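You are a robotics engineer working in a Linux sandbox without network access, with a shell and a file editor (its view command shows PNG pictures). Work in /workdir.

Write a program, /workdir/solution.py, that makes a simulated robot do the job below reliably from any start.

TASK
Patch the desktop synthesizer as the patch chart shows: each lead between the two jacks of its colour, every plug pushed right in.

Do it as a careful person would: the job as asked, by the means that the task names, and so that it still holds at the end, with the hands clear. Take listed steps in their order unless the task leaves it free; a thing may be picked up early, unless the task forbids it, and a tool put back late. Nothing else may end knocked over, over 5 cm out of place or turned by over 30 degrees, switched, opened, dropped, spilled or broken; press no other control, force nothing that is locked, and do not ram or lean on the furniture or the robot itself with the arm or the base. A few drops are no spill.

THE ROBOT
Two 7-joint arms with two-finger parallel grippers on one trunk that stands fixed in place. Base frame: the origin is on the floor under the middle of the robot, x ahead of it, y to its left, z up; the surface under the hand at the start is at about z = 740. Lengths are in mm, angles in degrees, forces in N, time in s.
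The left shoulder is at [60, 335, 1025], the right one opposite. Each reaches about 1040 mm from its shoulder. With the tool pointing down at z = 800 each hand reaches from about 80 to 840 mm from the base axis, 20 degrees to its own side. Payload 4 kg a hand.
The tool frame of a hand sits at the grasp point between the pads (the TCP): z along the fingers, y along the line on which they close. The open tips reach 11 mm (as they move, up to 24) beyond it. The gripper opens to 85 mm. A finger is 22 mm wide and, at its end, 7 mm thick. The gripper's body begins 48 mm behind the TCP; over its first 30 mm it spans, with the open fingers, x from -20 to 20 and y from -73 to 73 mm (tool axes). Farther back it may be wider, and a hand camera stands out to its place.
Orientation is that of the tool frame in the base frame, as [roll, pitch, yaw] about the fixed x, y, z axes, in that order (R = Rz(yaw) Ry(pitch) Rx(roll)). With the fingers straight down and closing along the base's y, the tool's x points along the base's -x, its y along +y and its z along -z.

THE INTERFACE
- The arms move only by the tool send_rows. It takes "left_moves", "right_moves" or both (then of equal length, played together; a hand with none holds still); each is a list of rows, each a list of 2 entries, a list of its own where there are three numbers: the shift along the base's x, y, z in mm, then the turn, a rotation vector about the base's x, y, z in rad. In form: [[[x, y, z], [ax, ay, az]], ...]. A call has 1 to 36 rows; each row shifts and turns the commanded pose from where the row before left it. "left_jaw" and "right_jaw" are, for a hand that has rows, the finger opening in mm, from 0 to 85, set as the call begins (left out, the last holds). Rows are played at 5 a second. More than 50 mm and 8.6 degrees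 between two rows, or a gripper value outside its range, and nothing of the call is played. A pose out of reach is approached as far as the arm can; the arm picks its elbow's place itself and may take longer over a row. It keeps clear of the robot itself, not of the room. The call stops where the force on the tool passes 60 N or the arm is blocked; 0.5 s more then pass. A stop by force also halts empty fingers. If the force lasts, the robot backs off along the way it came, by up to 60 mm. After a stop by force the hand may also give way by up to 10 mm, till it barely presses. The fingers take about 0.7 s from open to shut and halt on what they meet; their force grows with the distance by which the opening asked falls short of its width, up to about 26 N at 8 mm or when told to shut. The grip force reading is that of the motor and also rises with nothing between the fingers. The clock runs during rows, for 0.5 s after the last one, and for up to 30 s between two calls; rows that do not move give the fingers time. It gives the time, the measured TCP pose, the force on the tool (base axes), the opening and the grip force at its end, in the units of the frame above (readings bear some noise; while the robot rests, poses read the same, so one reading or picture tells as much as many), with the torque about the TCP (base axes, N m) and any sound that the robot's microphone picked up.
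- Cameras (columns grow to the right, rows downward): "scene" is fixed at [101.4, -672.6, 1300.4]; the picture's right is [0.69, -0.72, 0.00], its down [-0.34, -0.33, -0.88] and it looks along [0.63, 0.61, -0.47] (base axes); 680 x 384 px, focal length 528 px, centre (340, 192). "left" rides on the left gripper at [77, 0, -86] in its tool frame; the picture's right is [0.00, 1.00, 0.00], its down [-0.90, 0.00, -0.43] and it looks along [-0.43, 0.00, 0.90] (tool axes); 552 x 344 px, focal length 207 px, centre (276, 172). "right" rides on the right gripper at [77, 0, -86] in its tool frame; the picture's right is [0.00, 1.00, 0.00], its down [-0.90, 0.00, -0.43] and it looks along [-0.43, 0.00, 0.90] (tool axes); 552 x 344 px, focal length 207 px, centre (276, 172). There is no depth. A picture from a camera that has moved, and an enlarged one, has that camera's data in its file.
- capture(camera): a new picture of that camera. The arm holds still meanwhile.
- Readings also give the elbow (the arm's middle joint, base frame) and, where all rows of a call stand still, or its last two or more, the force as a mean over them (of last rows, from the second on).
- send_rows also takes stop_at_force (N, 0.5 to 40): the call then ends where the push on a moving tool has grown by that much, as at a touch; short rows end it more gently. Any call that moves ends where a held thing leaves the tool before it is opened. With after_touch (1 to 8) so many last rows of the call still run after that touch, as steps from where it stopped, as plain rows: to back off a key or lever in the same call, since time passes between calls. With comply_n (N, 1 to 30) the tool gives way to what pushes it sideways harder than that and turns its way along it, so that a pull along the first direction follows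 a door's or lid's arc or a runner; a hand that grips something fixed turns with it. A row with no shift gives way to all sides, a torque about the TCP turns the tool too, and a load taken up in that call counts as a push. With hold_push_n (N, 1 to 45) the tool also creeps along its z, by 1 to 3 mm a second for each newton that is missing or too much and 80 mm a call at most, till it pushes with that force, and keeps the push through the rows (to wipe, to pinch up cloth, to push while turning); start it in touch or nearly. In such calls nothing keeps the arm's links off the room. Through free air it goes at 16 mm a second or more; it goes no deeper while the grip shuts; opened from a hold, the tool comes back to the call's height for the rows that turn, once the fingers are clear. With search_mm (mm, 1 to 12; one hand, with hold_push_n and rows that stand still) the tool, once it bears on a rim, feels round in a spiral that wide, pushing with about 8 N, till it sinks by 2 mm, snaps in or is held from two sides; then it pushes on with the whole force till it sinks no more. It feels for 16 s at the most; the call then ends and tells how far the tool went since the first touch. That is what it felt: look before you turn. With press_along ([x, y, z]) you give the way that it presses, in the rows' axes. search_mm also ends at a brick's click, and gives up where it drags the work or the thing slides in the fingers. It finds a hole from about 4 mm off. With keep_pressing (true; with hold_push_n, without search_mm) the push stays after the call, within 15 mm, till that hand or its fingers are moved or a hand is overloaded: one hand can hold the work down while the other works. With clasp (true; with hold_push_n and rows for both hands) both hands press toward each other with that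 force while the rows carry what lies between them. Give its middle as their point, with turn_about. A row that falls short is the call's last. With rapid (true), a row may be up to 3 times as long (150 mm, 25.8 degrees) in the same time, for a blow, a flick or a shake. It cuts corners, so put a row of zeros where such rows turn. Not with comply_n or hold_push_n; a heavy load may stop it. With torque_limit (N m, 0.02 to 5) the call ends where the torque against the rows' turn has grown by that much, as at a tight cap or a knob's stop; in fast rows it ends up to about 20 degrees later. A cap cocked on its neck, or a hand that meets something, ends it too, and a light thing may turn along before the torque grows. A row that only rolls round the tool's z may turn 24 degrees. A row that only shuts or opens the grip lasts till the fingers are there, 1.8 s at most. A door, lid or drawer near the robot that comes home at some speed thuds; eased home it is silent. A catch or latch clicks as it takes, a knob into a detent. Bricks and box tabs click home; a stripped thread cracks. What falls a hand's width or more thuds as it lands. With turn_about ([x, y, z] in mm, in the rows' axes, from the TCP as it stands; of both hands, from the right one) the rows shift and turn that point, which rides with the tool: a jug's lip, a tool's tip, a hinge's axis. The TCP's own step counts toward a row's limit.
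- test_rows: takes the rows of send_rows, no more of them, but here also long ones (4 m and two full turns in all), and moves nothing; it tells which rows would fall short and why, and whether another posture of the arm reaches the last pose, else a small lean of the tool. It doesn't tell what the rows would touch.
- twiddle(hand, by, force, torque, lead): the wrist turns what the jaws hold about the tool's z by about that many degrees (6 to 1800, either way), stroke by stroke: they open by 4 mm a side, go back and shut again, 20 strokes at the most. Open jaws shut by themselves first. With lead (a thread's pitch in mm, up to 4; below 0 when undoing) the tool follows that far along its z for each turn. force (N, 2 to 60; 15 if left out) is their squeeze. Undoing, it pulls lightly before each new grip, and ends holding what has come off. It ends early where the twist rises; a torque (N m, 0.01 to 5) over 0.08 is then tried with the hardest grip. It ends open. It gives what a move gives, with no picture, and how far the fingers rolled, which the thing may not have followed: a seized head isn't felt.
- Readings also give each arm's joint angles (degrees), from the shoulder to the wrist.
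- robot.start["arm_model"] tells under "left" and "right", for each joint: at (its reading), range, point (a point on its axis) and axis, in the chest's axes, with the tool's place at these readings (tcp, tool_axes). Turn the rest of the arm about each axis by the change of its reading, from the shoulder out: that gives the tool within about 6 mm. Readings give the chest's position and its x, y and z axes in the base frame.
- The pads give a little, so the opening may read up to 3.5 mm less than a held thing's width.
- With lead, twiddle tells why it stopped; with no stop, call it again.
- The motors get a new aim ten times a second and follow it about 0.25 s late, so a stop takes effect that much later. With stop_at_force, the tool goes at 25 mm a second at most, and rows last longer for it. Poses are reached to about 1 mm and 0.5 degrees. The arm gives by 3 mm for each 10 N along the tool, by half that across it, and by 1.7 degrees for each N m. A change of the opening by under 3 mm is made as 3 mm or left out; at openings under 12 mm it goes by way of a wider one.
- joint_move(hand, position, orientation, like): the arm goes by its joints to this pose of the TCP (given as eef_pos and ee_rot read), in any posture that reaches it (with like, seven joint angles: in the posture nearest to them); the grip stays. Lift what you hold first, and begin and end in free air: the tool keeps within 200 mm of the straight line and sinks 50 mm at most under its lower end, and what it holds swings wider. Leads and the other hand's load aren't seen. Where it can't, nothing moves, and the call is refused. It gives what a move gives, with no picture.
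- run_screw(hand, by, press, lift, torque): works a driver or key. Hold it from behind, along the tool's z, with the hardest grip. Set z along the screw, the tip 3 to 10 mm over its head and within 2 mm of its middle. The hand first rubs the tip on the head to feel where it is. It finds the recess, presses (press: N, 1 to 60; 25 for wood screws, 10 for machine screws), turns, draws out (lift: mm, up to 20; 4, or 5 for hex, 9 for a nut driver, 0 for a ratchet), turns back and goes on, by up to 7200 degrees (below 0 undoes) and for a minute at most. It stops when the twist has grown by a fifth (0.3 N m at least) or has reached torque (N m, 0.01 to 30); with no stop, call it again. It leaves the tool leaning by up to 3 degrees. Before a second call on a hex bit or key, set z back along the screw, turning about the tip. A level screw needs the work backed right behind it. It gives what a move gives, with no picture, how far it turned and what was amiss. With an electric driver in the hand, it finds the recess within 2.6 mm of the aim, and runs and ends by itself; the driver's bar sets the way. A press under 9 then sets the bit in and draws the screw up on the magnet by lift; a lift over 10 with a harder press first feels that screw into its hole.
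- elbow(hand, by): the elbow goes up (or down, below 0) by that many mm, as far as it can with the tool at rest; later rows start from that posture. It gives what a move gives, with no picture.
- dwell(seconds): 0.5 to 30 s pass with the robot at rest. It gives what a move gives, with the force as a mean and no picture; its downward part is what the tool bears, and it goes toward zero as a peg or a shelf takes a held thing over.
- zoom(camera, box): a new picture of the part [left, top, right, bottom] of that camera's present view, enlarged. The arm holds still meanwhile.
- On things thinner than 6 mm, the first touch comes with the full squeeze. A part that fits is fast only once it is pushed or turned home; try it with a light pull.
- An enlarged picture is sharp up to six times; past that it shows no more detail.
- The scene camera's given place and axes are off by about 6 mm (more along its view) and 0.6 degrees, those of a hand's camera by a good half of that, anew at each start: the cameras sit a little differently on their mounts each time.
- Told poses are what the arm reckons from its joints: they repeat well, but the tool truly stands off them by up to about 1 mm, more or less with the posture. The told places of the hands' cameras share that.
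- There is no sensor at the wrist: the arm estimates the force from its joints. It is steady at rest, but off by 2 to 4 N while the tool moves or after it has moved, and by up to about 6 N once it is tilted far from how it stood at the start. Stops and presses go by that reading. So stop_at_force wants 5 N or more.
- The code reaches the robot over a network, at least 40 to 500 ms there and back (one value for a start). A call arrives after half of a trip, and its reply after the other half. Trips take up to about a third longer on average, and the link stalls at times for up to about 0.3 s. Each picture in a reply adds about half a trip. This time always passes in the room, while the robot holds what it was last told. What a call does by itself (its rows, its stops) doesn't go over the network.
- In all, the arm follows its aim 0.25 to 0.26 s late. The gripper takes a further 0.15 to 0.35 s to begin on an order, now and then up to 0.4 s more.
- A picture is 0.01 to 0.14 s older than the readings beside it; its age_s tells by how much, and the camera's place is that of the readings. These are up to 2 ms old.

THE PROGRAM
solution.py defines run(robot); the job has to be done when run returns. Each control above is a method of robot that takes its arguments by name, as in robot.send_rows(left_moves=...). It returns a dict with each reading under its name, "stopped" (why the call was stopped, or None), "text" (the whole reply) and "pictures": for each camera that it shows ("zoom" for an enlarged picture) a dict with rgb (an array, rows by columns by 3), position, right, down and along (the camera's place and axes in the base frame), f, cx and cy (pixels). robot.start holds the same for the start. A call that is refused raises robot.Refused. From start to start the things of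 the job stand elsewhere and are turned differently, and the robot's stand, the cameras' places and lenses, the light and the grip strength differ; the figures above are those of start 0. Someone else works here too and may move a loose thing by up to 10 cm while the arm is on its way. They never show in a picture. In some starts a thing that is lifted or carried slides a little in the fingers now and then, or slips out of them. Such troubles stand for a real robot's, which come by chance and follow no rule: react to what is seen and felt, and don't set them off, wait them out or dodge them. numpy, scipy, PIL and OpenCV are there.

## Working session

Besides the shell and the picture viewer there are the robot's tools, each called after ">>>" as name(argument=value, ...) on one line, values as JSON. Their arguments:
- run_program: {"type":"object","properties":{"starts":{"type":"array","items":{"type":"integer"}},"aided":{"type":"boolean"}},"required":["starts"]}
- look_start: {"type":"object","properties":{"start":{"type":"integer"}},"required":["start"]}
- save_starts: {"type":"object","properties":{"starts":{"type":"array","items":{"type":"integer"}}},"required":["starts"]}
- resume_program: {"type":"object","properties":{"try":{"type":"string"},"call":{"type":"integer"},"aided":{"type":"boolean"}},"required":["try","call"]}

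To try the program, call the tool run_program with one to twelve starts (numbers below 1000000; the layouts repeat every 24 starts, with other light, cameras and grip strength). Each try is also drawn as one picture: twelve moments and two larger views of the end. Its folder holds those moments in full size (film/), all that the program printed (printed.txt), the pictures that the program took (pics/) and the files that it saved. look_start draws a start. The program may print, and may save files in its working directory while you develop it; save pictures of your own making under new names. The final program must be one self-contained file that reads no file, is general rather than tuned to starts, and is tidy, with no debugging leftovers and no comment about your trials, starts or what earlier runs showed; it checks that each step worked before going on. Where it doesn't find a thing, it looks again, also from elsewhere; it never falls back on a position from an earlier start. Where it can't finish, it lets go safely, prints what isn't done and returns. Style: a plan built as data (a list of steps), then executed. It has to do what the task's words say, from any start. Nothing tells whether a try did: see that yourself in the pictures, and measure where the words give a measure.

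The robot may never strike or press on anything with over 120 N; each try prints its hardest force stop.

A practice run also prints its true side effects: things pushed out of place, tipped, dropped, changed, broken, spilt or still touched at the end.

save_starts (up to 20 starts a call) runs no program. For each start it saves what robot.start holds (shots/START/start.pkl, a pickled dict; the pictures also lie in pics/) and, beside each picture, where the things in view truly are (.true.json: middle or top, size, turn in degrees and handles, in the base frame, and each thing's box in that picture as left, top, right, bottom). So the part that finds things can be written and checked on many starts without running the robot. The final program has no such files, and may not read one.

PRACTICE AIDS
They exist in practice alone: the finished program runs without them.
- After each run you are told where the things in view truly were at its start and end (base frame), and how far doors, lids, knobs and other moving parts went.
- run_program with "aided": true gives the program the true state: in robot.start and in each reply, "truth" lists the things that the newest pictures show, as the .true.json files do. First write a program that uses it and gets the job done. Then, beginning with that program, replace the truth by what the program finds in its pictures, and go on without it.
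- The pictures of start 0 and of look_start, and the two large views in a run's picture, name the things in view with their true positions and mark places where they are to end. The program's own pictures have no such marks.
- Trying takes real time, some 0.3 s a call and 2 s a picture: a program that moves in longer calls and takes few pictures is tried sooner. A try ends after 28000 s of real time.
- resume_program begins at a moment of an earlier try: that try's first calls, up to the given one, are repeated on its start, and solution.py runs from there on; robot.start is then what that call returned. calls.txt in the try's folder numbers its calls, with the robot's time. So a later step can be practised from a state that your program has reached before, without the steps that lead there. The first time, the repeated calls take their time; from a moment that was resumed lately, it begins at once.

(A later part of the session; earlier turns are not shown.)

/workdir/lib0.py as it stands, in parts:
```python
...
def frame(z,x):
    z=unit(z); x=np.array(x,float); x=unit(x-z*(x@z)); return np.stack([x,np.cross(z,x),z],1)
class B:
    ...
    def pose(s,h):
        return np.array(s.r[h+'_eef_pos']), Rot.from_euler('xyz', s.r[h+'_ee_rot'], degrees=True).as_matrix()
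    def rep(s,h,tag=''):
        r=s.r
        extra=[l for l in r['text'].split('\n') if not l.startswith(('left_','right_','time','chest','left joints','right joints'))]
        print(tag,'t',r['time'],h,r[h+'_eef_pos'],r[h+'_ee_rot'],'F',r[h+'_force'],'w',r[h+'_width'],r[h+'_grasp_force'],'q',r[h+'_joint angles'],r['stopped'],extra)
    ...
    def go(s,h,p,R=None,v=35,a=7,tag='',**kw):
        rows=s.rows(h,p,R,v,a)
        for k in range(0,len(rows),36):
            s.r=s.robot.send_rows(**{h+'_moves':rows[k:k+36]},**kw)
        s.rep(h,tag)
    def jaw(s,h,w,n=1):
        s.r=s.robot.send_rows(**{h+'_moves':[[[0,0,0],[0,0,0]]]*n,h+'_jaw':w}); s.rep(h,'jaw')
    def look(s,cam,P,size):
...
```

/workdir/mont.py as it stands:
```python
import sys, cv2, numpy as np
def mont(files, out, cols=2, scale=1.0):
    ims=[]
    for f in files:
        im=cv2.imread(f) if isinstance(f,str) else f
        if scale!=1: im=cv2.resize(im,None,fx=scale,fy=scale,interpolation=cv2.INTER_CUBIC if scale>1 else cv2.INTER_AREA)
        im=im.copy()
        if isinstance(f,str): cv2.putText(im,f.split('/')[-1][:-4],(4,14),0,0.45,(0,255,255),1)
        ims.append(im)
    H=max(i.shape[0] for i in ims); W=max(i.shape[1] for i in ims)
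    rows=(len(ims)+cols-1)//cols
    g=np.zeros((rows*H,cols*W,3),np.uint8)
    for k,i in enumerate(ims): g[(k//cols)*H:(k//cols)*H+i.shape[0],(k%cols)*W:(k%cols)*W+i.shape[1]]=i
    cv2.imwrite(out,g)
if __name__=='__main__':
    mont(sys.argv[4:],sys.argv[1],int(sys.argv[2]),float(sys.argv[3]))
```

```bash
cd /workdir; cat runs/005_start0/calls.txt | head -12; cat lib0.py > solution.py; cat >> solution.py <<'EOF'
def run(robot):
    b=B(robot); t0=time.time()
    b.scene=robot.capture(camera='scene')['pictures']['scene']
    e=np.radians(35); h='right'
    up=np.array([0,0,1.])
    p,R=b.pose(h)
    b.go('left',[480,150,1000],frame([0.25,-1,-0.45],up))
    b.go(h,p+[0,0,100],R,v=20)
    robot.capture(camera='left')
    b.go(h,p+[0,-60,250],R,v=20)
    robot.capture(camera='left')
    b.go(h,p+[0,-60,420],R,v=20)
    for k in range(3):
        robot.capture(camera='left')
        robot.dwell(seconds=0.5)
    robot.capture(camera='scene')
    R2=frame([np.sin(e),0,-np.cos(e)],-up)
    b.go(h,[600,-200,1130],R2,v=20,a=5)
    robot.dwell(seconds=1)
    robot.capture(camera='left');robot.capture(camera='scene');robot.capture(camera='right')
    b.go(h,[600,-200,1000],R2,v=20,a=5)
    robot.capture(camera='left');robot.capture(camera='scene')
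    # plug axis in tool: through corner + 6 up, tip 27.5 ahead
    ax=np.array([np.sin(e),0,np.cos(e)]); n=np.array([np.cos(e),0,-np.sin(e)])
    tip=np.array([-11,0,24])+5*n+27*ax
    jack=np.array([637.,-138.,799.5])
    b.go(h,jack+[0,0,30]-R2@tip,R2,v=20)
    b.go(h,jack+[0,0,4]-R2@tip,R2,v=10)
    b.look('scene',jack,60); b.look('left',jack,60); b.look('right',jack,60)
    b.r=robot.send_rows(right_moves=[[[0,0,0],[0,0,0]]]*10,hold_push_n=15,search_mm=5,press_along=[0,0,-1]); b.rep(h,'search')
    b.look('scene',jack,60); b.look('left',jack,60); b.look('right',jack,60)
    b.jaw(h,22)
    p,_=b.pose(h)
    b.go(h,p-R2[:,2]*80,R2,v=20)
    b.look('scene',jack,60); robot.capture(camera='scene')
    print('real',time.time()-t0)
EOF
```

```text
1 3.6 s send_rows
2 3.8 s capture
3 5.4 s send_rows
4 8.8 s send_rows
5 9.0 s zoom
6 9.3 s zoom
7 10.3 s send_rows
8 11.7 s send_rows
9 11.9 s zoom
10 12.2 s zoom
11 14.1 s send_rows
12 14.3 s zoom
```

>>> resume_program(try="runs/005_start0", call=10)

```text
start 0: the program ran to its end; ended at 52 s after 35 calls; force stops 0; side effects: none; picture: runs/006_start0/film.png
truly, at the start (base frame, mm): red synth lead middle [660.0, -328.0, 756.0]; red patch plug middle [640.0, -220.0, 760.0], turned -178.0 degrees; red patch plug middle [678.0, -220.0, 760.0], turned 0.0 degrees; blue synth lead middle [730.0, 365.0, 756.0]; blue patch plug middle [712.0, 256.0, 760.0], turned 178.0 degrees; blue patch plug middle [750.0, 257.0, 760.0], turned 2.0 degrees; yellow synth lead middle [812.0, -327.0, 756.0]; yellow patch plug middle [792.0, -219.0, 760.0], turned -178.0 degrees; yellow patch plug middle [830.0, -219.0, 760.0], turned 0.0 degrees; green synth lead middle [578.0, 363.0, 756.0]; green patch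 plug middle [560.0, 255.0, 760.0], turned 178.0 degrees; green patch plug middle [598.0, 255.0, 760.0], turned 3.0 degrees; orange synth lead middle [806.0, 365.0, 756.0]; orange patch plug middle [788.0, 257.0, 760.0], turned 179.0 degrees; orange patch plug middle [826.0, 257.0, 760.0], turned 3.0 degrees; purple synth lead middle [736.0, -328.0, 756.0]
truly, at the end (base frame, mm): red synth lead middle [678.0, -347.0, 756.0]; red patch plug middle [647.0, -243.0, 762.0], turned 176.0 degrees; red patch plug middle [661.0, -241.0, 760.0], turned 14.0 degrees; blue synth lead middle [730.0, 365.0, 756.0]; yellow synth lead middle [822.0, -331.0, 756.0]; yellow patch plug middle [816.0, -222.0, 760.0], turned -1.0 degrees; yellow patch plug middle [846.0, -226.0, 760.0], turned 174.0 degrees; green synth lead middle [578.0, 363.0, 756.0]; green patch plug middle [560.0, 255.0, 760.0], turned 178.0 degrees; green patch plug middle [598.0, 255.0, 760.0], turned 3.0 degrees; orange synth lead middle [806.0, 365.0, 756.0]; orange patch plug middle [826.0, 257.0, 760.0], turned 2.0 degrees; purple synth lead middle [741.0, -336.0, 756.0]; purple patch plug middle [730.0, -228.0, 760.0], turned -8.0 degrees; purple patch plug middle [766.0, -229.0, 760.0], turned 178.0 degrees; white synth lead middle [696.0, -215.0, 796.0]
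 t 16.6 left [479.6, 150.2, 999.3] [-179.8, -66.6, -76.1] F [-0.3, 0.8, -1.0] w 85.3 0.0 q [-33.8, 31.8, -25.0, 119.9, -71.0, 58.4, 143.7] None []
 t 18.3 right [601.7, -235.0, 877.4] [179.9, -54.8, 90.5] F [-1.3, -0.3, 0.0] w 11.6 25.8 q [-37.8, 62.3, -42.8, 79.1, -19.1, 60.5, 112.0] None []
 t 21.0 right [601.8, -295.1, 1028.3] [179.8, -54.8, 90.5] F [0.1, 0.3, -1.6] w 11.6 26.0 q [-42.1, 52.0, -45.2, 66.8, -20.4, 81.0, 102.9] None []
 t 23.8 right [601.1, -295.3, 1197.0] [-179.9, -54.9, 90.3] F [0.4, 0.9, -1.3] w 11.6 25.7 q [-37.2, 46.2, -46.7, 43.3, -23.7, 101.3, 86.2] None []
 t 33.8 right [601.1, -199.3, 1130.6] [180.0, 34.6, -179.9] F [0.2, -0.8, 0.5] w 11.6 25.7 q [-15.9, 15.7, -46.6, 87.8, 33.2, 53.0, 140.0] None []
 t 38.5 right [600.2, -199.3, 999.1] [-180.0, 35.0, 180.0] F [0.1, -0.5, 0.9] w 11.6 25.9 q [-7.5, 21.1, -36.0, 105.6, 50.8, 33.3, 119.0] None []
 t 41.3 right [619.2, -137.3, 869.0] [180.0, 35.1, 180.0] F [-0.8, -0.6, 1.2] w 11.6 26.0 q [14.4, 35.9, -17.7, 107.9, 81.6, 25.1, 80.8] None []
 t 42.5 right [619.5, -138.7, 843.9] [-180.0, 35.0, 180.0] F [-2.2, -0.3, 1.7] w 11.6 25.6 q [16.2, 38.5, -15.0, 109.0, 90.2, 23.5, 71.6] None []
search t 47.6 right [618.8, -139.8, 824.6] [-179.6, 37.6, 179.5] F [0.0, -0.4, 2.5] w 11.6 25.5 q [17.1, 41.2, -15.0, 111.6, 106.0, 26.7, 54.5] stopped in row 10 (right hand): it sank and bears again, or is held from two sides; the commanded pose is now the measured one ['the right tool went since the first touch: [-0.9, -0.7, -11.5]', 'stopped in row 10 (right hand): it sank and bears again, or is held from two sides; the commanded pose is now the measured one']
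jaw t 50.1 right [618.7, -139.7, 824.5] [-179.6, 37.6, 179.5] F [-0.3, -0.7, 1.7] w 22.3 0.0 q [17.1, 41.2, -15.0, 111.6, 106.0, 26.7, 54.5] None []
 t 51.8 right [572.3, -139.8, 890.5] [-179.8, 35.3, -180.0] F [-0.3, -0.8, 0.6] w 22.3 0.0 q [16.8, 29.5, -17.5, 115.0, 81.7, 25.6, 76.8] None []
real 135.52519822120667
```

```bash
cd /workdir; P=runs/006_start0/pics; ls $P/*.png | xargs -n1 basename | tr '\n' ' '; python3 mont.py v/a.png 3 1 $(ls $P/*.png | grep -v 000_ | tail -20 | head -12);  python3 mont.py v/b.png 3 1 $(ls $P/*.png | tail -8)
```

```text
013_zoom.png 014_scene.png 018_left.png 020_left.png 023_left.png 025_left.png 027_left.png 029_scene.png 033_left.png 034_scene.png 035_right.png 037_left.png 038_scene.png 041_zoom.png 042_zoom.png 043_zoom.png 046_zoom.png 047_zoom.png 048_zoom.png 051_zoom.png 052_scene.png 
```

View /workdir/v/a.png

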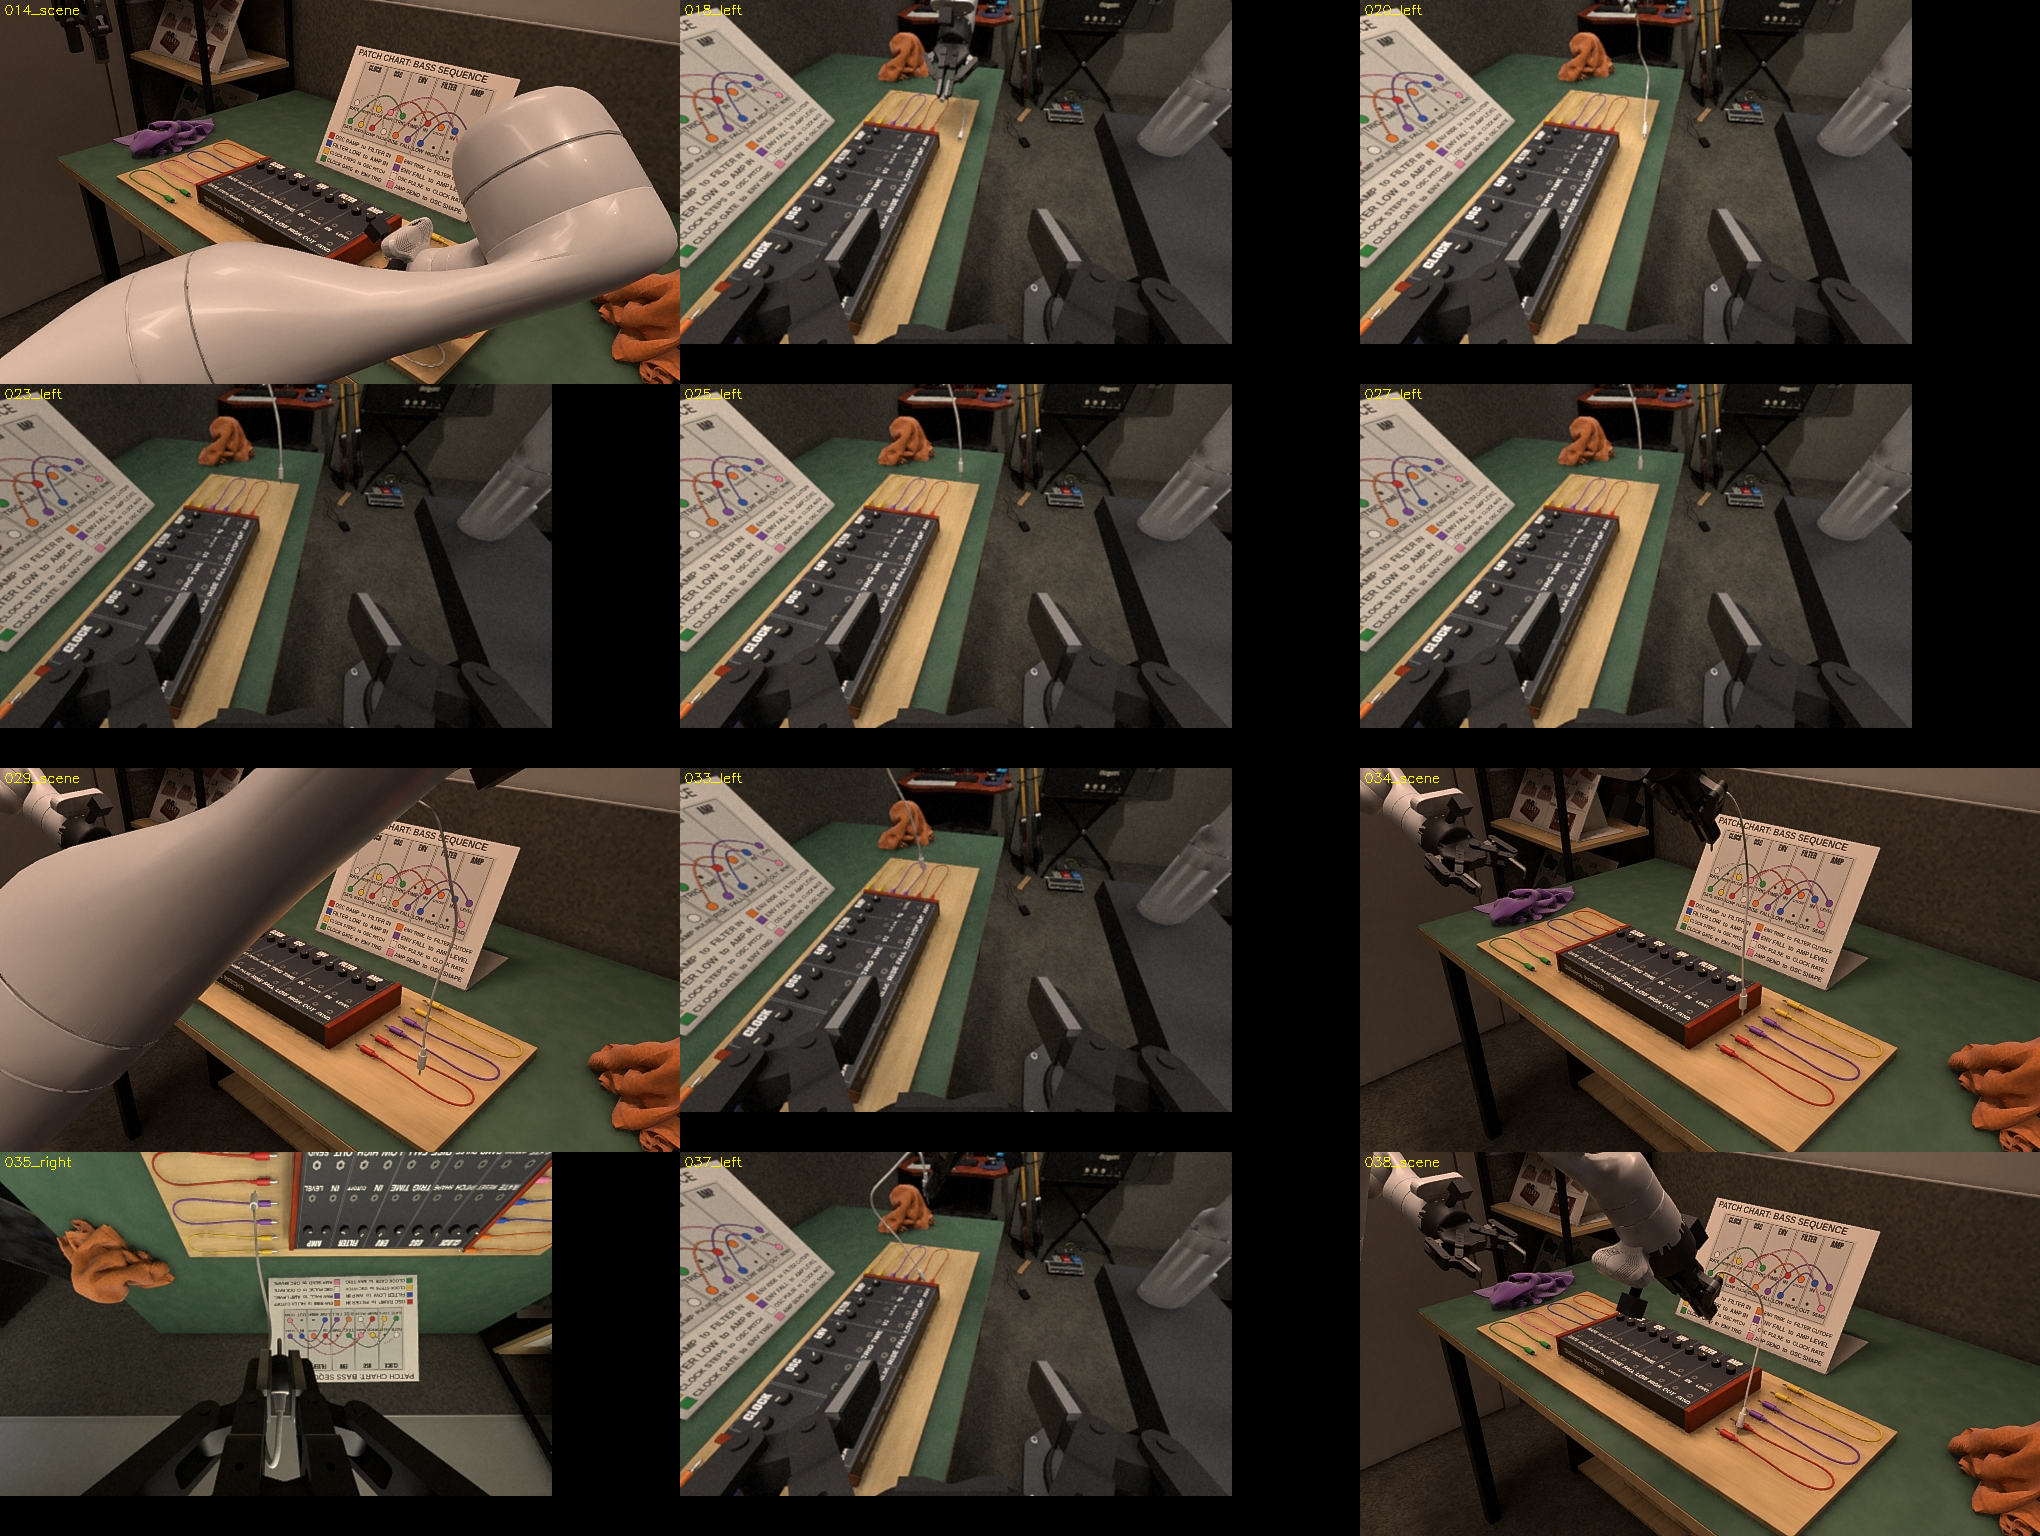

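View /workdir/v/b.png

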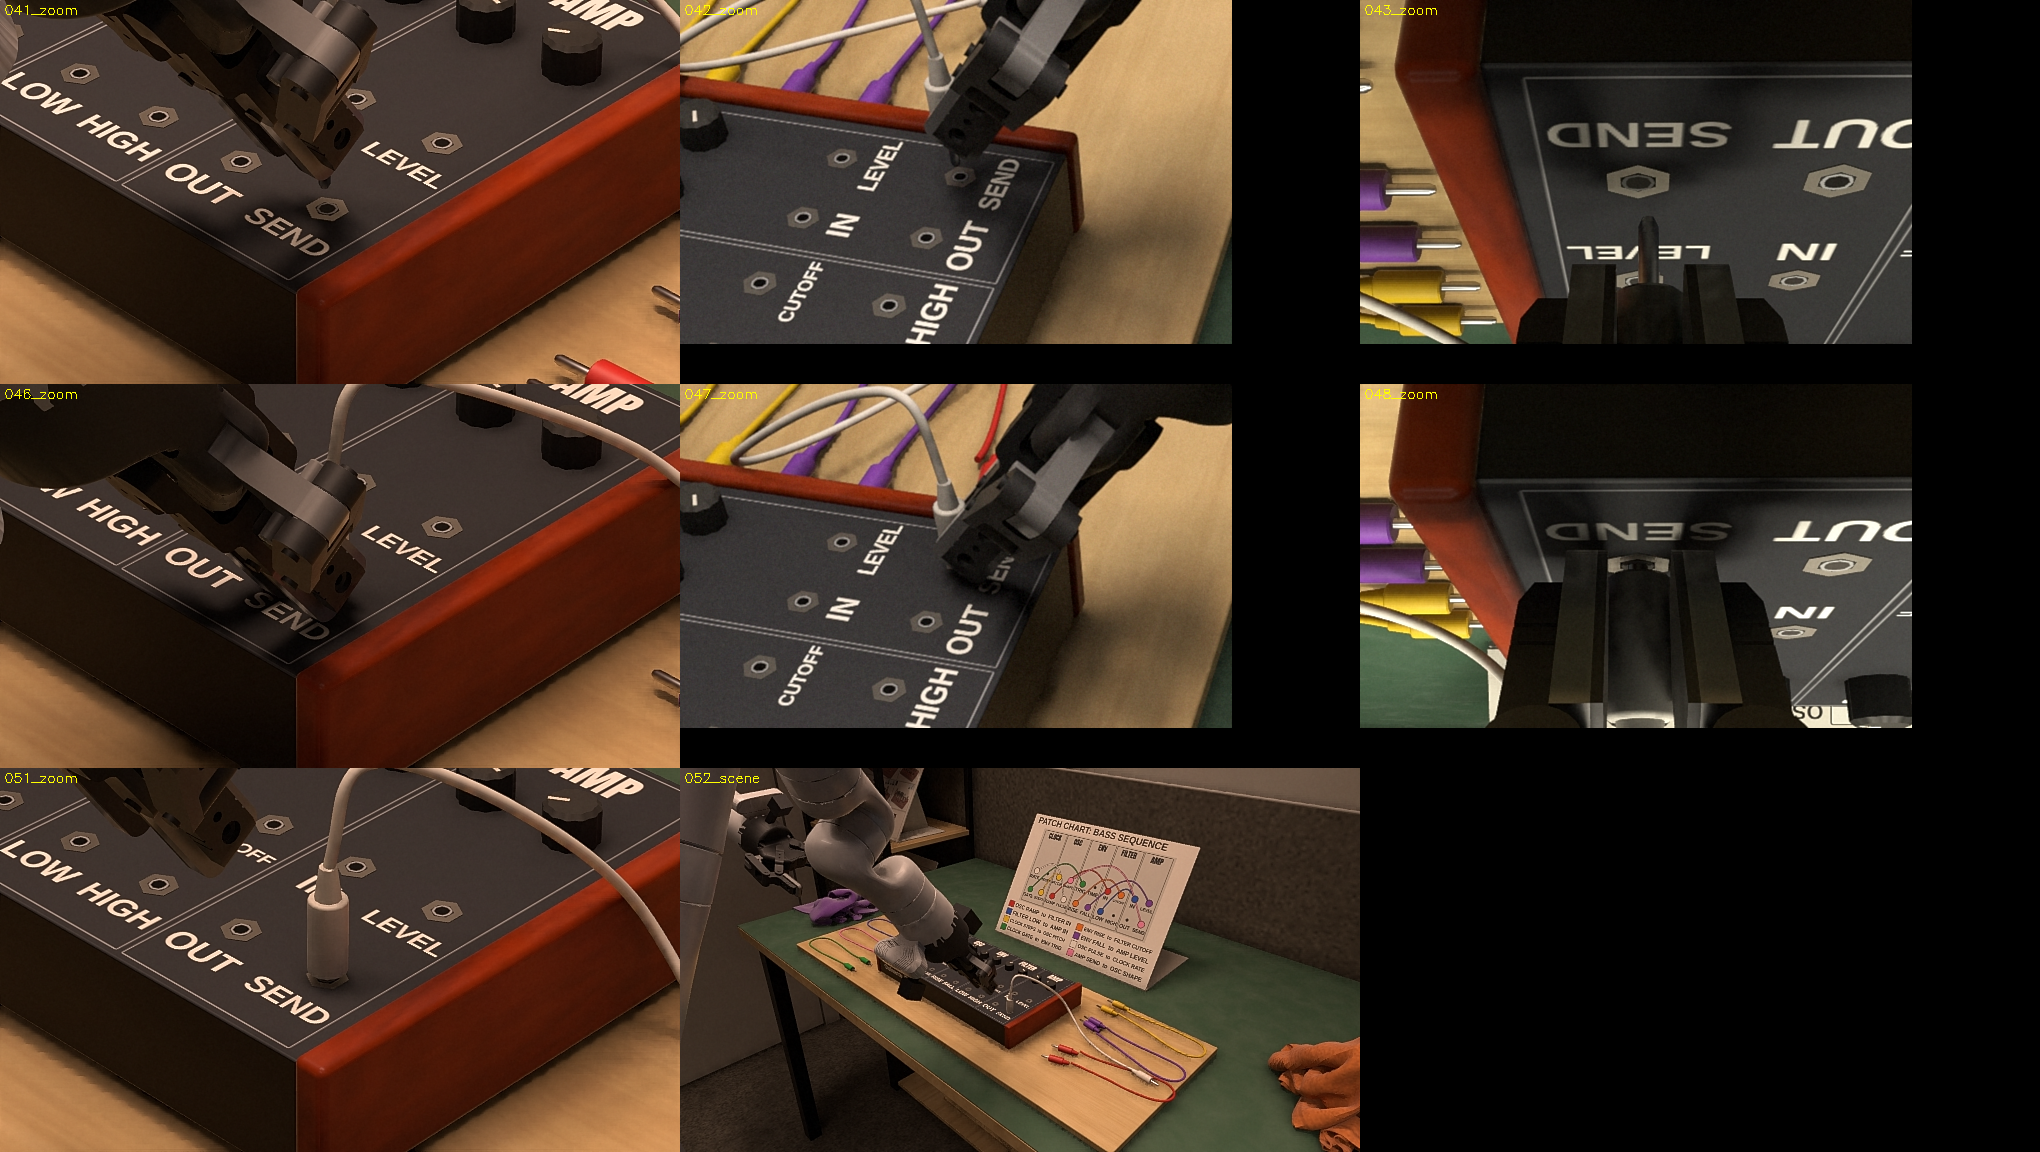

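```bash
cd /workdir; cat >> lib0.py <<'EOF'
    def path(s,goals,v=40,a=8,ease=True,tag='',**kw):
        """goals: {hand:[(p,R),...]} equal counts"""
        from scipy.spatial.transform import Slerp
        hs=list(goals); K=len(goals[hs[0]])
        W={}
        for h in hs:
            w=[s.pose(h)]
            for p,R in goals[h]: w.append((w[-1][0] if p is None else np.array(p,float), w[-1][1] if R is None else R))
            W[h]=w
        seg=[max(max(np.linalg.norm(W[h][k+1][0]-W[h][k][0])/v, np.degrees(Rot.from_matrix(W[h][k+1][1]@W[h][k][1].T).magnitude())/a) for h in hs)+1e-6 for k in range(K)]
        T=np.r_[0,np.cumsum(seg)]; L=T[-1]
        r=3 if ease and L>3 else 0
        n=int(np.ceil(L+r))
        sp=np.minimum(1,np.minimum(np.arange(n)+1,n-np.arange(n))/(r+1)); t=np.r_[0,np.cumsum(sp)]/sp.sum()*L; t[-1]=L
        rows={}
        for h in hs:
            P=np.stack([np.interp(t,T,[w[0][i] for w in W[h]]) for i in range(3)],1)
            Q=Slerp(T,Rot.from_matrix([w[1] for w in W[h]]))(t)
            rows[h]=[[list(P[i+1]-P[i]),list((Q[i+1]*Q[i].inv()).as_rotvec())] for i in range(n)]
        for k in range(0,n,36):
            s.r=s.robot.send_rows(**{h+'_moves':rows[h][k:k+36] for h in hs},**kw)
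        for h in hs: s.rep(h,tag)
UP=np.array([0,0,1.])
def lean(e,az):
    e=np.radians(e); az=np.radians(az)
    return frame([np.sin(e)*np.cos(az),np.sin(e)*np.sin(az),-np.cos(e)],-UP if e>0.01 else [-np.cos(az),-np.sin(az),0])
def pickR(a,e):
    e=np.radians(e); return frame(np.array(a)*np.cos(e)-UP*np.sin(e),UP)
EOF
cat lib0.py > solution.py; cat >> solution.py <<'EOF'
def run(robot):
    b=B(robot); t0=time.time()
    e=35; h='left'; a=np.array([0,-1.,0])
    R=pickR(a,e)
    corner=np.array([560,255,754.0])-a*1.5
    tcp=corner-R@[-11,0,24]
    b.path({h:[(tcp+[0,0,60],R),(tcp+[0,0,5],R)],'right':[([470,0,930],lean(35,25)),(None,None)]},left_jaw=26,right_jaw=50)
    b.go(h,tcp+[0,0,-4],R,v=1.5,stop_at_force=5)
    p,_=b.pose(h)
    b.go(h,p+[0,0,1.0],R)
    b.jaw(h,0)
    b.look(h,corner,60)
    b.path({h:[(p+[0,40,150],R),(p+[0,60,300],R),([560,310,1150],lean(35,-25))]},v=30,a=6)
    for k in range(8):
        r=robot.capture(camera='right')
        print(r['time'] if 'time' in r else None,[t for t in r['truth'] if t['name'].startswith('green')])
        if k in (3,): robot.dwell(seconds=3)
        else: robot.dwell(seconds=0.5)
    robot.capture(camera='scene');robot.capture(camera='left')
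    print('real',time.time()-t0)
EOF
```

```text
(no output)
```

>>> run_program(starts=[0], aided=true)

```text
start 0: the program ran to its end; ended at 32 s after 24 calls; force stops 0; side effects: patch pink a on the floor; patch pink b on the floor; patch green a is still touched; picture: runs/007_start0/film.png
truly, at the start (base frame, mm): red synth lead middle [660.0, -328.0, 756.0]; red patch plug middle [640.0, -220.0, 760.0], turned -178.0 degrees; red patch plug middle [678.0, -220.0, 760.0], turned 0.0 degrees; blue synth lead middle [730.0, 365.0, 756.0]; blue patch plug middle [712.0, 256.0, 760.0], turned 178.0 degrees; blue patch plug middle [750.0, 257.0, 760.0], turned 2.0 degrees; yellow synth lead middle [812.0, -327.0, 756.0]; yellow patch plug middle [792.0, -219.0, 760.0], turned -178.0 degrees; yellow patch plug middle [830.0, -219.0, 760.0], turned 0.0 degrees; green synth lead middle [578.0, 363.0, 756.0]; green patch plug middle [560.0, 255.0, 760.0], turned 178.0 degrees; green patch plug middle [598.0, 255.0, 760.0], turned 3.0 degrees; orange synth lead middle [806.0, 365.0, 756.0]; orange patch plug middle [788.0, 257.0, 760.0], turned 179.0 degrees; orange patch plug middle [826.0, 257.0, 760.0], turned 3.0 degrees; purple synth lead middle [736.0, -328.0, 756.0]
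truly, at the end (base frame, mm): red synth lead middle [660.0, -328.0, 756.0]; red patch plug middle [640.0, -220.0, 760.0], turned -179.0 degrees; red patch plug middle [678.0, -220.0, 760.0], turned 0.0 degrees; blue synth lead middle [781.0, 482.0, 748.0]; blue patch plug middle [593.0, 461.0, 746.0], turned -78.0 degrees; blue patch plug middle [966.0, 508.0, 746.0], turned -86.0 degrees; yellow synth lead middle [812.0, -327.0, 756.0]; yellow patch plug middle [792.0, -219.0, 760.0], turned -179.0 degrees; yellow patch plug middle [830.0, -219.0, 760.0], turned 0.0 degrees; green synth lead middle [607.0, 319.0, 1053.0]; green patch plug middle [576.0, 301.0, 1137.0], turned -23.0 degrees; green patch plug middle [626.0, 319.0, 863.0], turned -121.0 degrees; orange synth lead middle [830.0, 423.0, 754.0]; orange patch plug middle [868.0, 254.0, 748.0], turned 108.0 degrees; orange patch plug middle [895.0, 584.0, 748.0], turned 175.0 degrees; purple synth lead middle [736.0, -328.0, 756.0]
_top_z': [839.0, 887.0]}]
None [{'name': 'green synth lead', 'centre': [607.0, 319.0, 1053.0], 'corners': [[578.0, 301.0, 1168.0], [626.0, 318.0, 895.0], [626.0, 319.0, 887.0], [576.0, 302.0, 1161.0]], 'top_z': 1188.0}, {'name': 'green patch plug', 'centre': [576.0, 301.0, 1137.0], 'size': [12.0, 12.0, 48.0], 'yaw': -23.0, 'tilt': 1, 'foot_top_z': [1113.0, 1161.0]}, {'name': 'green patch plug', 'centre': [626.0, 319.0, 863.0], 'size': [12.0, 12.0, 48.0], 'yaw': -121.0, 'tilt': 2, 'foot_top_z': [839.0, 887.0]}]
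None [{'name': 'green synth lead', 'centre': [607.0, 319.0, 1053.0], 'corners': [[578.0, 301.0, 1168.0], [626.0, 318.0, 895.0], [626.0, 319.0, 887.0], [576.0, 302.0, 1161.0]], 'top_z': 1188.0}, {'name': 'green patch plug', 'centre': [576.0, 301.0, 1137.0], 'size': [12.0, 12.0, 48.0], 'yaw': -23.0, 'tilt': 1, 'foot_top_z': [1113.0, 1161.0]}, {'name': 'green patch plug', 'centre': [626.0, 319.0, 863.0], 'size': [12.0, 12.0, 48.0], 'yaw': -121.0, 'tilt': 2, 'foot_top_z': [839.0, 887.0]}]
None [{'name': 'green synth lead', 'centre': [607.0, 319.0, 1053.0], 'corners': [[578.0, 301.0, 1168.0], [626.0, 318.0, 895.0], [626.0, 319.0, 887.0], [576.0, 302.0, 1161.0]], 'top_z': 1188.0}, {'name': 'green patch plug', 'centre': [576.0, 301.0, 1137.0], 'size': [12.0, 12.0, 48.0], 'yaw': -23.0, 'tilt': 1, 'foot_top_z': [1113.0, 1161.0]}, {'name': 'green patch plug', 'centre': [626.0, 319.0, 863.0], 'size': [12.0, 12.0, 48.0], 'yaw': -121.0, 'tilt': 2, 'foot_top_z': [839.0, 887.0]}]
None [{'name': 'green synth lead', 'centre': [607.0, 319.0, 1053.0], 'corners': [[578.0, 301.0, 1168.0], [626.0, 318.0, 895.0], [626.0, 319.0, 887.0], [576.0, 302.0, 1161.0]], 'top_z': 1188.0}, {'name': 'green patch plug', 'centre': [576.0, 301.0, 1137.0], 'size': [12.0, 12.0, 48.0], 'yaw': -23.0, 'tilt': 1, 'foot_top_z': [1113.0, 1161.0]}, {'name': 'green patch plug', 'centre': [626.0, 319.0, 863.0], 'size': [12.0, 12.0, 48.0], 'yaw': -121.0, 'tilt': 2, 'foot_top_z': [839.0, 887.0]}]
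None [{'name': 'green synth lead', 'centre': [607.0, 319.0, 1053.0], 'corners': [[578.0, 301.0, 1168.0], [626.0, 318.0, 895.0], [626.0, 319.0, 887.0], [576.0, 302.0, 1161.0]], 'top_z': 1188.0}, {'name': 'green patch plug', 'centre': [576.0, 301.0, 1137.0], 'size': [12.0, 12.0, 48.0], 'yaw': -23.0, 'tilt': 1, 'foot_top_z': [1113.0, 1161.0]}, {'name': 'green patch plug', 'centre': [626.0, 319.0, 863.0], 'size': [12.0, 12.0, 48.0], 'yaw': -121.0, 'tilt': 2, 'foot_top_z': [839.0, 887.0]}]
real 118.37754487991333
```

```bash
cd /workdir; cut -c1-420 runs/007_start0/printed.txt | head -12; P=runs/007_start0/pics; python3 mont.py v/a.png 3 1 $(ls $P/*.png | grep -v 000_ | sed -n '1,3p;9,11p') runs/007_start0/film/0[2-7]*
```

```text
 t 4.2 left [559.8, 269.9, 781.4] [-179.8, -55.1, -90.0] F [0.9, 2.1, -0.7] w 26.4 0.1 q [-32.2, 63.6, -18.9, 86.3, -39.3, 60.9, 138.9] None []
 t 4.2 right [470.5, 0.5, 930.3] [-180.0, 35.1, -155.1] F [-0.3, -0.9, 1.0] w 50.5 0.2 q [23.0, 23.8, -29.7, 116.9, 73.7, 25.1, 93.2] None []
 t 6.3 left [559.6, 269.4, 776.0] [-179.9, -55.0, -89.9] F [1.7, 1.4, 1.7] w 26.4 0.2 q [-32.2, 64.2, -19.0, 86.2, -39.2, 60.6, 139.1] stopped in row 6 (left hand): the force on the tool changed by as much as was asked; the commanded pose now lies on the row's line, as far along as the tool got ["stopped in row 6 (left hand): the force on the tool changed by as much as was asked; the commanded pose now lies on the ro
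 t 7.2 left [559.7, 269.4, 776.9] [-179.9, -55.0, -90.5] F [0.7, 0.9, -0.3] w 26.4 0.1 q [-32.0, 64.2, -18.9, 85.8, -38.9, 61.1, 139.0] None []
jaw t 8.6 left [559.8, 269.4, 777.1] [-179.9, -55.0, -90.5] F [0.9, 0.8, -0.3] w 11.6 25.7 q [-32.0, 64.2, -18.9, 85.8, -38.9, 61.1, 139.0] None []
 t 17.0 left [559.6, 309.2, 1150.6] [-179.7, 34.9, 155.3] F [0.4, -0.6, -0.5] w 11.6 25.5 q [-69.0, 32.5, -98.4, 91.4, 34.6, 58.5, 175.3] None []
None [{'name': 'green synth lead', 'centre': [608.0, 330.0, 1056.0], 'corners': [[580.0, 301.0, 1176.0], [627.0, 344.0, 890.0], [600.0, 341.0, 1045.0], [576.0, 302.0, 1161.0]], 'top_z': 1188.0}, {'name': 'green patch plug', 'centre': [576.0, 301.0, 1137.0], 'size': [12.0, 12.0, 48.0], 'yaw': -23.0, 'tilt': 1, 'foot_top_z': [1113.0, 1161.0]}, {'name': 'green patch plug', 'centre': [626.0, 345.0, 866.0], 'size': [12.0,
None [{'name': 'green synth lead', 'centre': [608.0, 323.0, 1054.0], 'corners': [[578.0, 301.0, 1168.0], [627.0, 328.0, 896.0], [627.0, 329.0, 888.0], [576.0, 302.0, 1161.0]], 'top_z': 1188.0}, {'name': 'green patch plug', 'centre': [576.0, 301.0, 1137.0], 'size': [12.0, 12.0, 48.0], 'yaw': -23.0, 'tilt': 1, 'foot_top_z': [1113.0, 1161.0]}, {'name': 'green patch plug', 'centre': [627.0, 330.0, 864.0], 'size': [12.0, 
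None [{'name': 'green synth lead', 'centre': [607.0, 320.0, 1053.0], 'corners': [[578.0, 301.0, 1168.0], [626.0, 320.0, 895.0], [599.0, 332.0, 1041.0], [576.0, 302.0, 1161.0]], 'top_z': 1188.0}, {'name': 'green patch plug', 'centre': [576.0, 301.0, 1137.0], 'size': [12.0, 12.0, 48.0], 'yaw': -23.0, 'tilt': 1, 'foot_top_z': [1113.0, 1161.0]}, {'name': 'green patch plug', 'centre': [626.0, 321.0, 863.0], 'size': [12.0,
None [{'name': 'green synth lead', 'centre': [607.0, 319.0, 1053.0], 'corners': [[578.0, 301.0, 1168.0], [626.0, 318.0, 895.0], [626.0, 319.0, 887.0], [576.0, 302.0, 1161.0]], 'top_z': 1188.0}, {'name': 'green patch plug', 'centre': [576.0, 301.0, 1137.0], 'size': [12.0, 12.0, 48.0], 'yaw': -23.0, 'tilt': 1, 'foot_top_z': [1113.0, 1161.0]}, {'name': 'green patch plug', 'centre': [626.0, 319.0, 863.0], 'size': [12.0, 
None [{'name': 'green synth lead', 'centre': [607.0, 319.0, 1053.0], 'corners': [[578.0, 301.0, 1168.0], [626.0, 318.0, 895.0], [626.0, 319.0, 887.0], [576.0, 302.0, 1161.0]], 'top_z': 1188.0}, {'name': 'green patch plug', 'centre': [576.0, 301.0, 1137.0], 'size': [12.0, 12.0, 48.0], 'yaw': -23.0, 'tilt': 1, 'foot_top_z': [1113.0, 1161.0]}, {'name': 'green patch plug', 'centre': [626.0, 319.0, 863.0], 'size': [12.0, 
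None [{'name': 'green synth lead', 'centre': [607.0, 319.0, 1053.0], 'corners': [[578.0, 301.0, 1168.0], [626.0, 318.0, 895.0], [626.0, 319.0, 887.0], [576.0, 302.0, 1161.0]], 'top_z': 1188.0}, {'name': 'green patch plug', 'centre': [576.0, 301.0, 1137.0], 'size': [12.0, 12.0, 48.0], 'yaw': -23.0, 'tilt': 1, 'foot_top_z': [1113.0, 1161.0]}, {'name': 'green patch plug', 'centre': [626.0, 319.0, 863.0], 'size': [12.0, 
```

View /workdir/v/a.png

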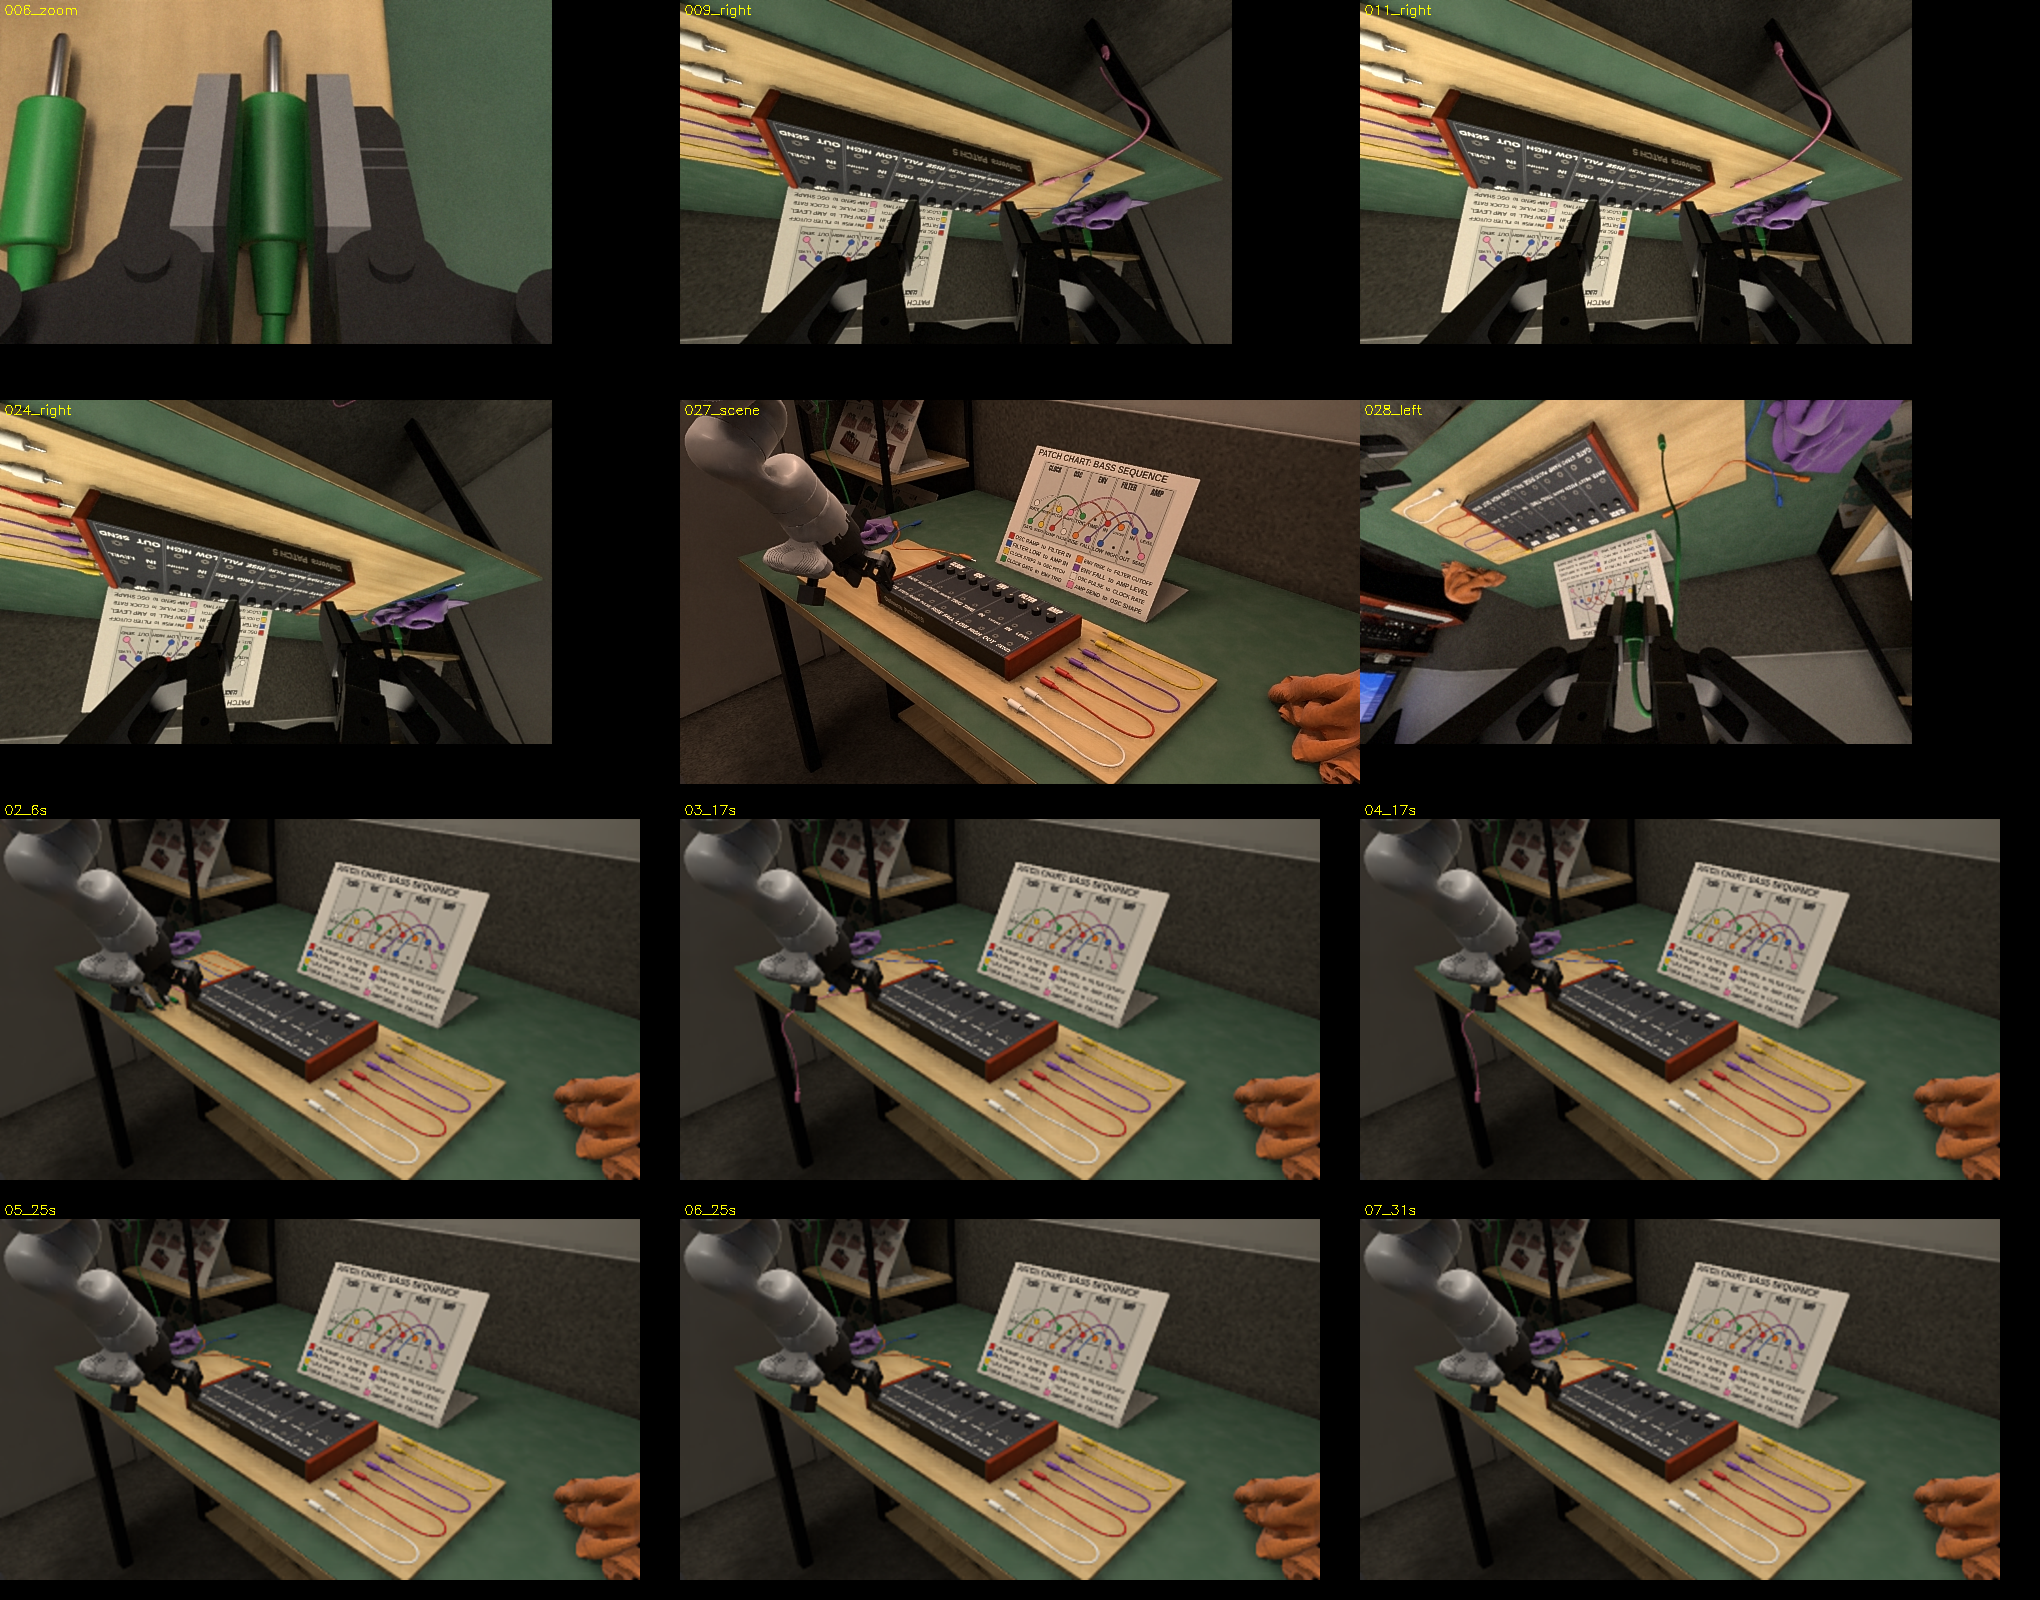

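```bash
cd /workdir; head -9 runs/007_start0/calls.txt; cat lib0.py > solution.py; cat >> solution.py <<'EOF'
def run(robot):
    b=B(robot); t0=time.time()
    h='left'
    p,R=b.pose(h)
    b.path({'right':[([600,60,960],frame([0.1,1,-0.8],UP))]},right_jaw=85)
    for k in range(1,11):
        z=30*k
        b.go(h,p+[0,min(z,150)*40/150+max(0,z-150)*20/150,z],R,v=30)
        r=robot.zoom(camera='right',box=[176,60,376,185])
        print([(t['name'][:8],t['centre']) for t in r['truth'] if 'plug' in t['name'] and t['centre'][1]>0])
    print('real',time.time()-t0)
EOF
```

```text
1 4.2 s send_rows
2 6.3 s send_rows
3 7.2 s send_rows
4 8.6 s send_rows
5 9.0 s zoom
6 17.0 s send_rows
7 17.2 s capture
8 18.4 s dwell
9 18.6 s capture
```

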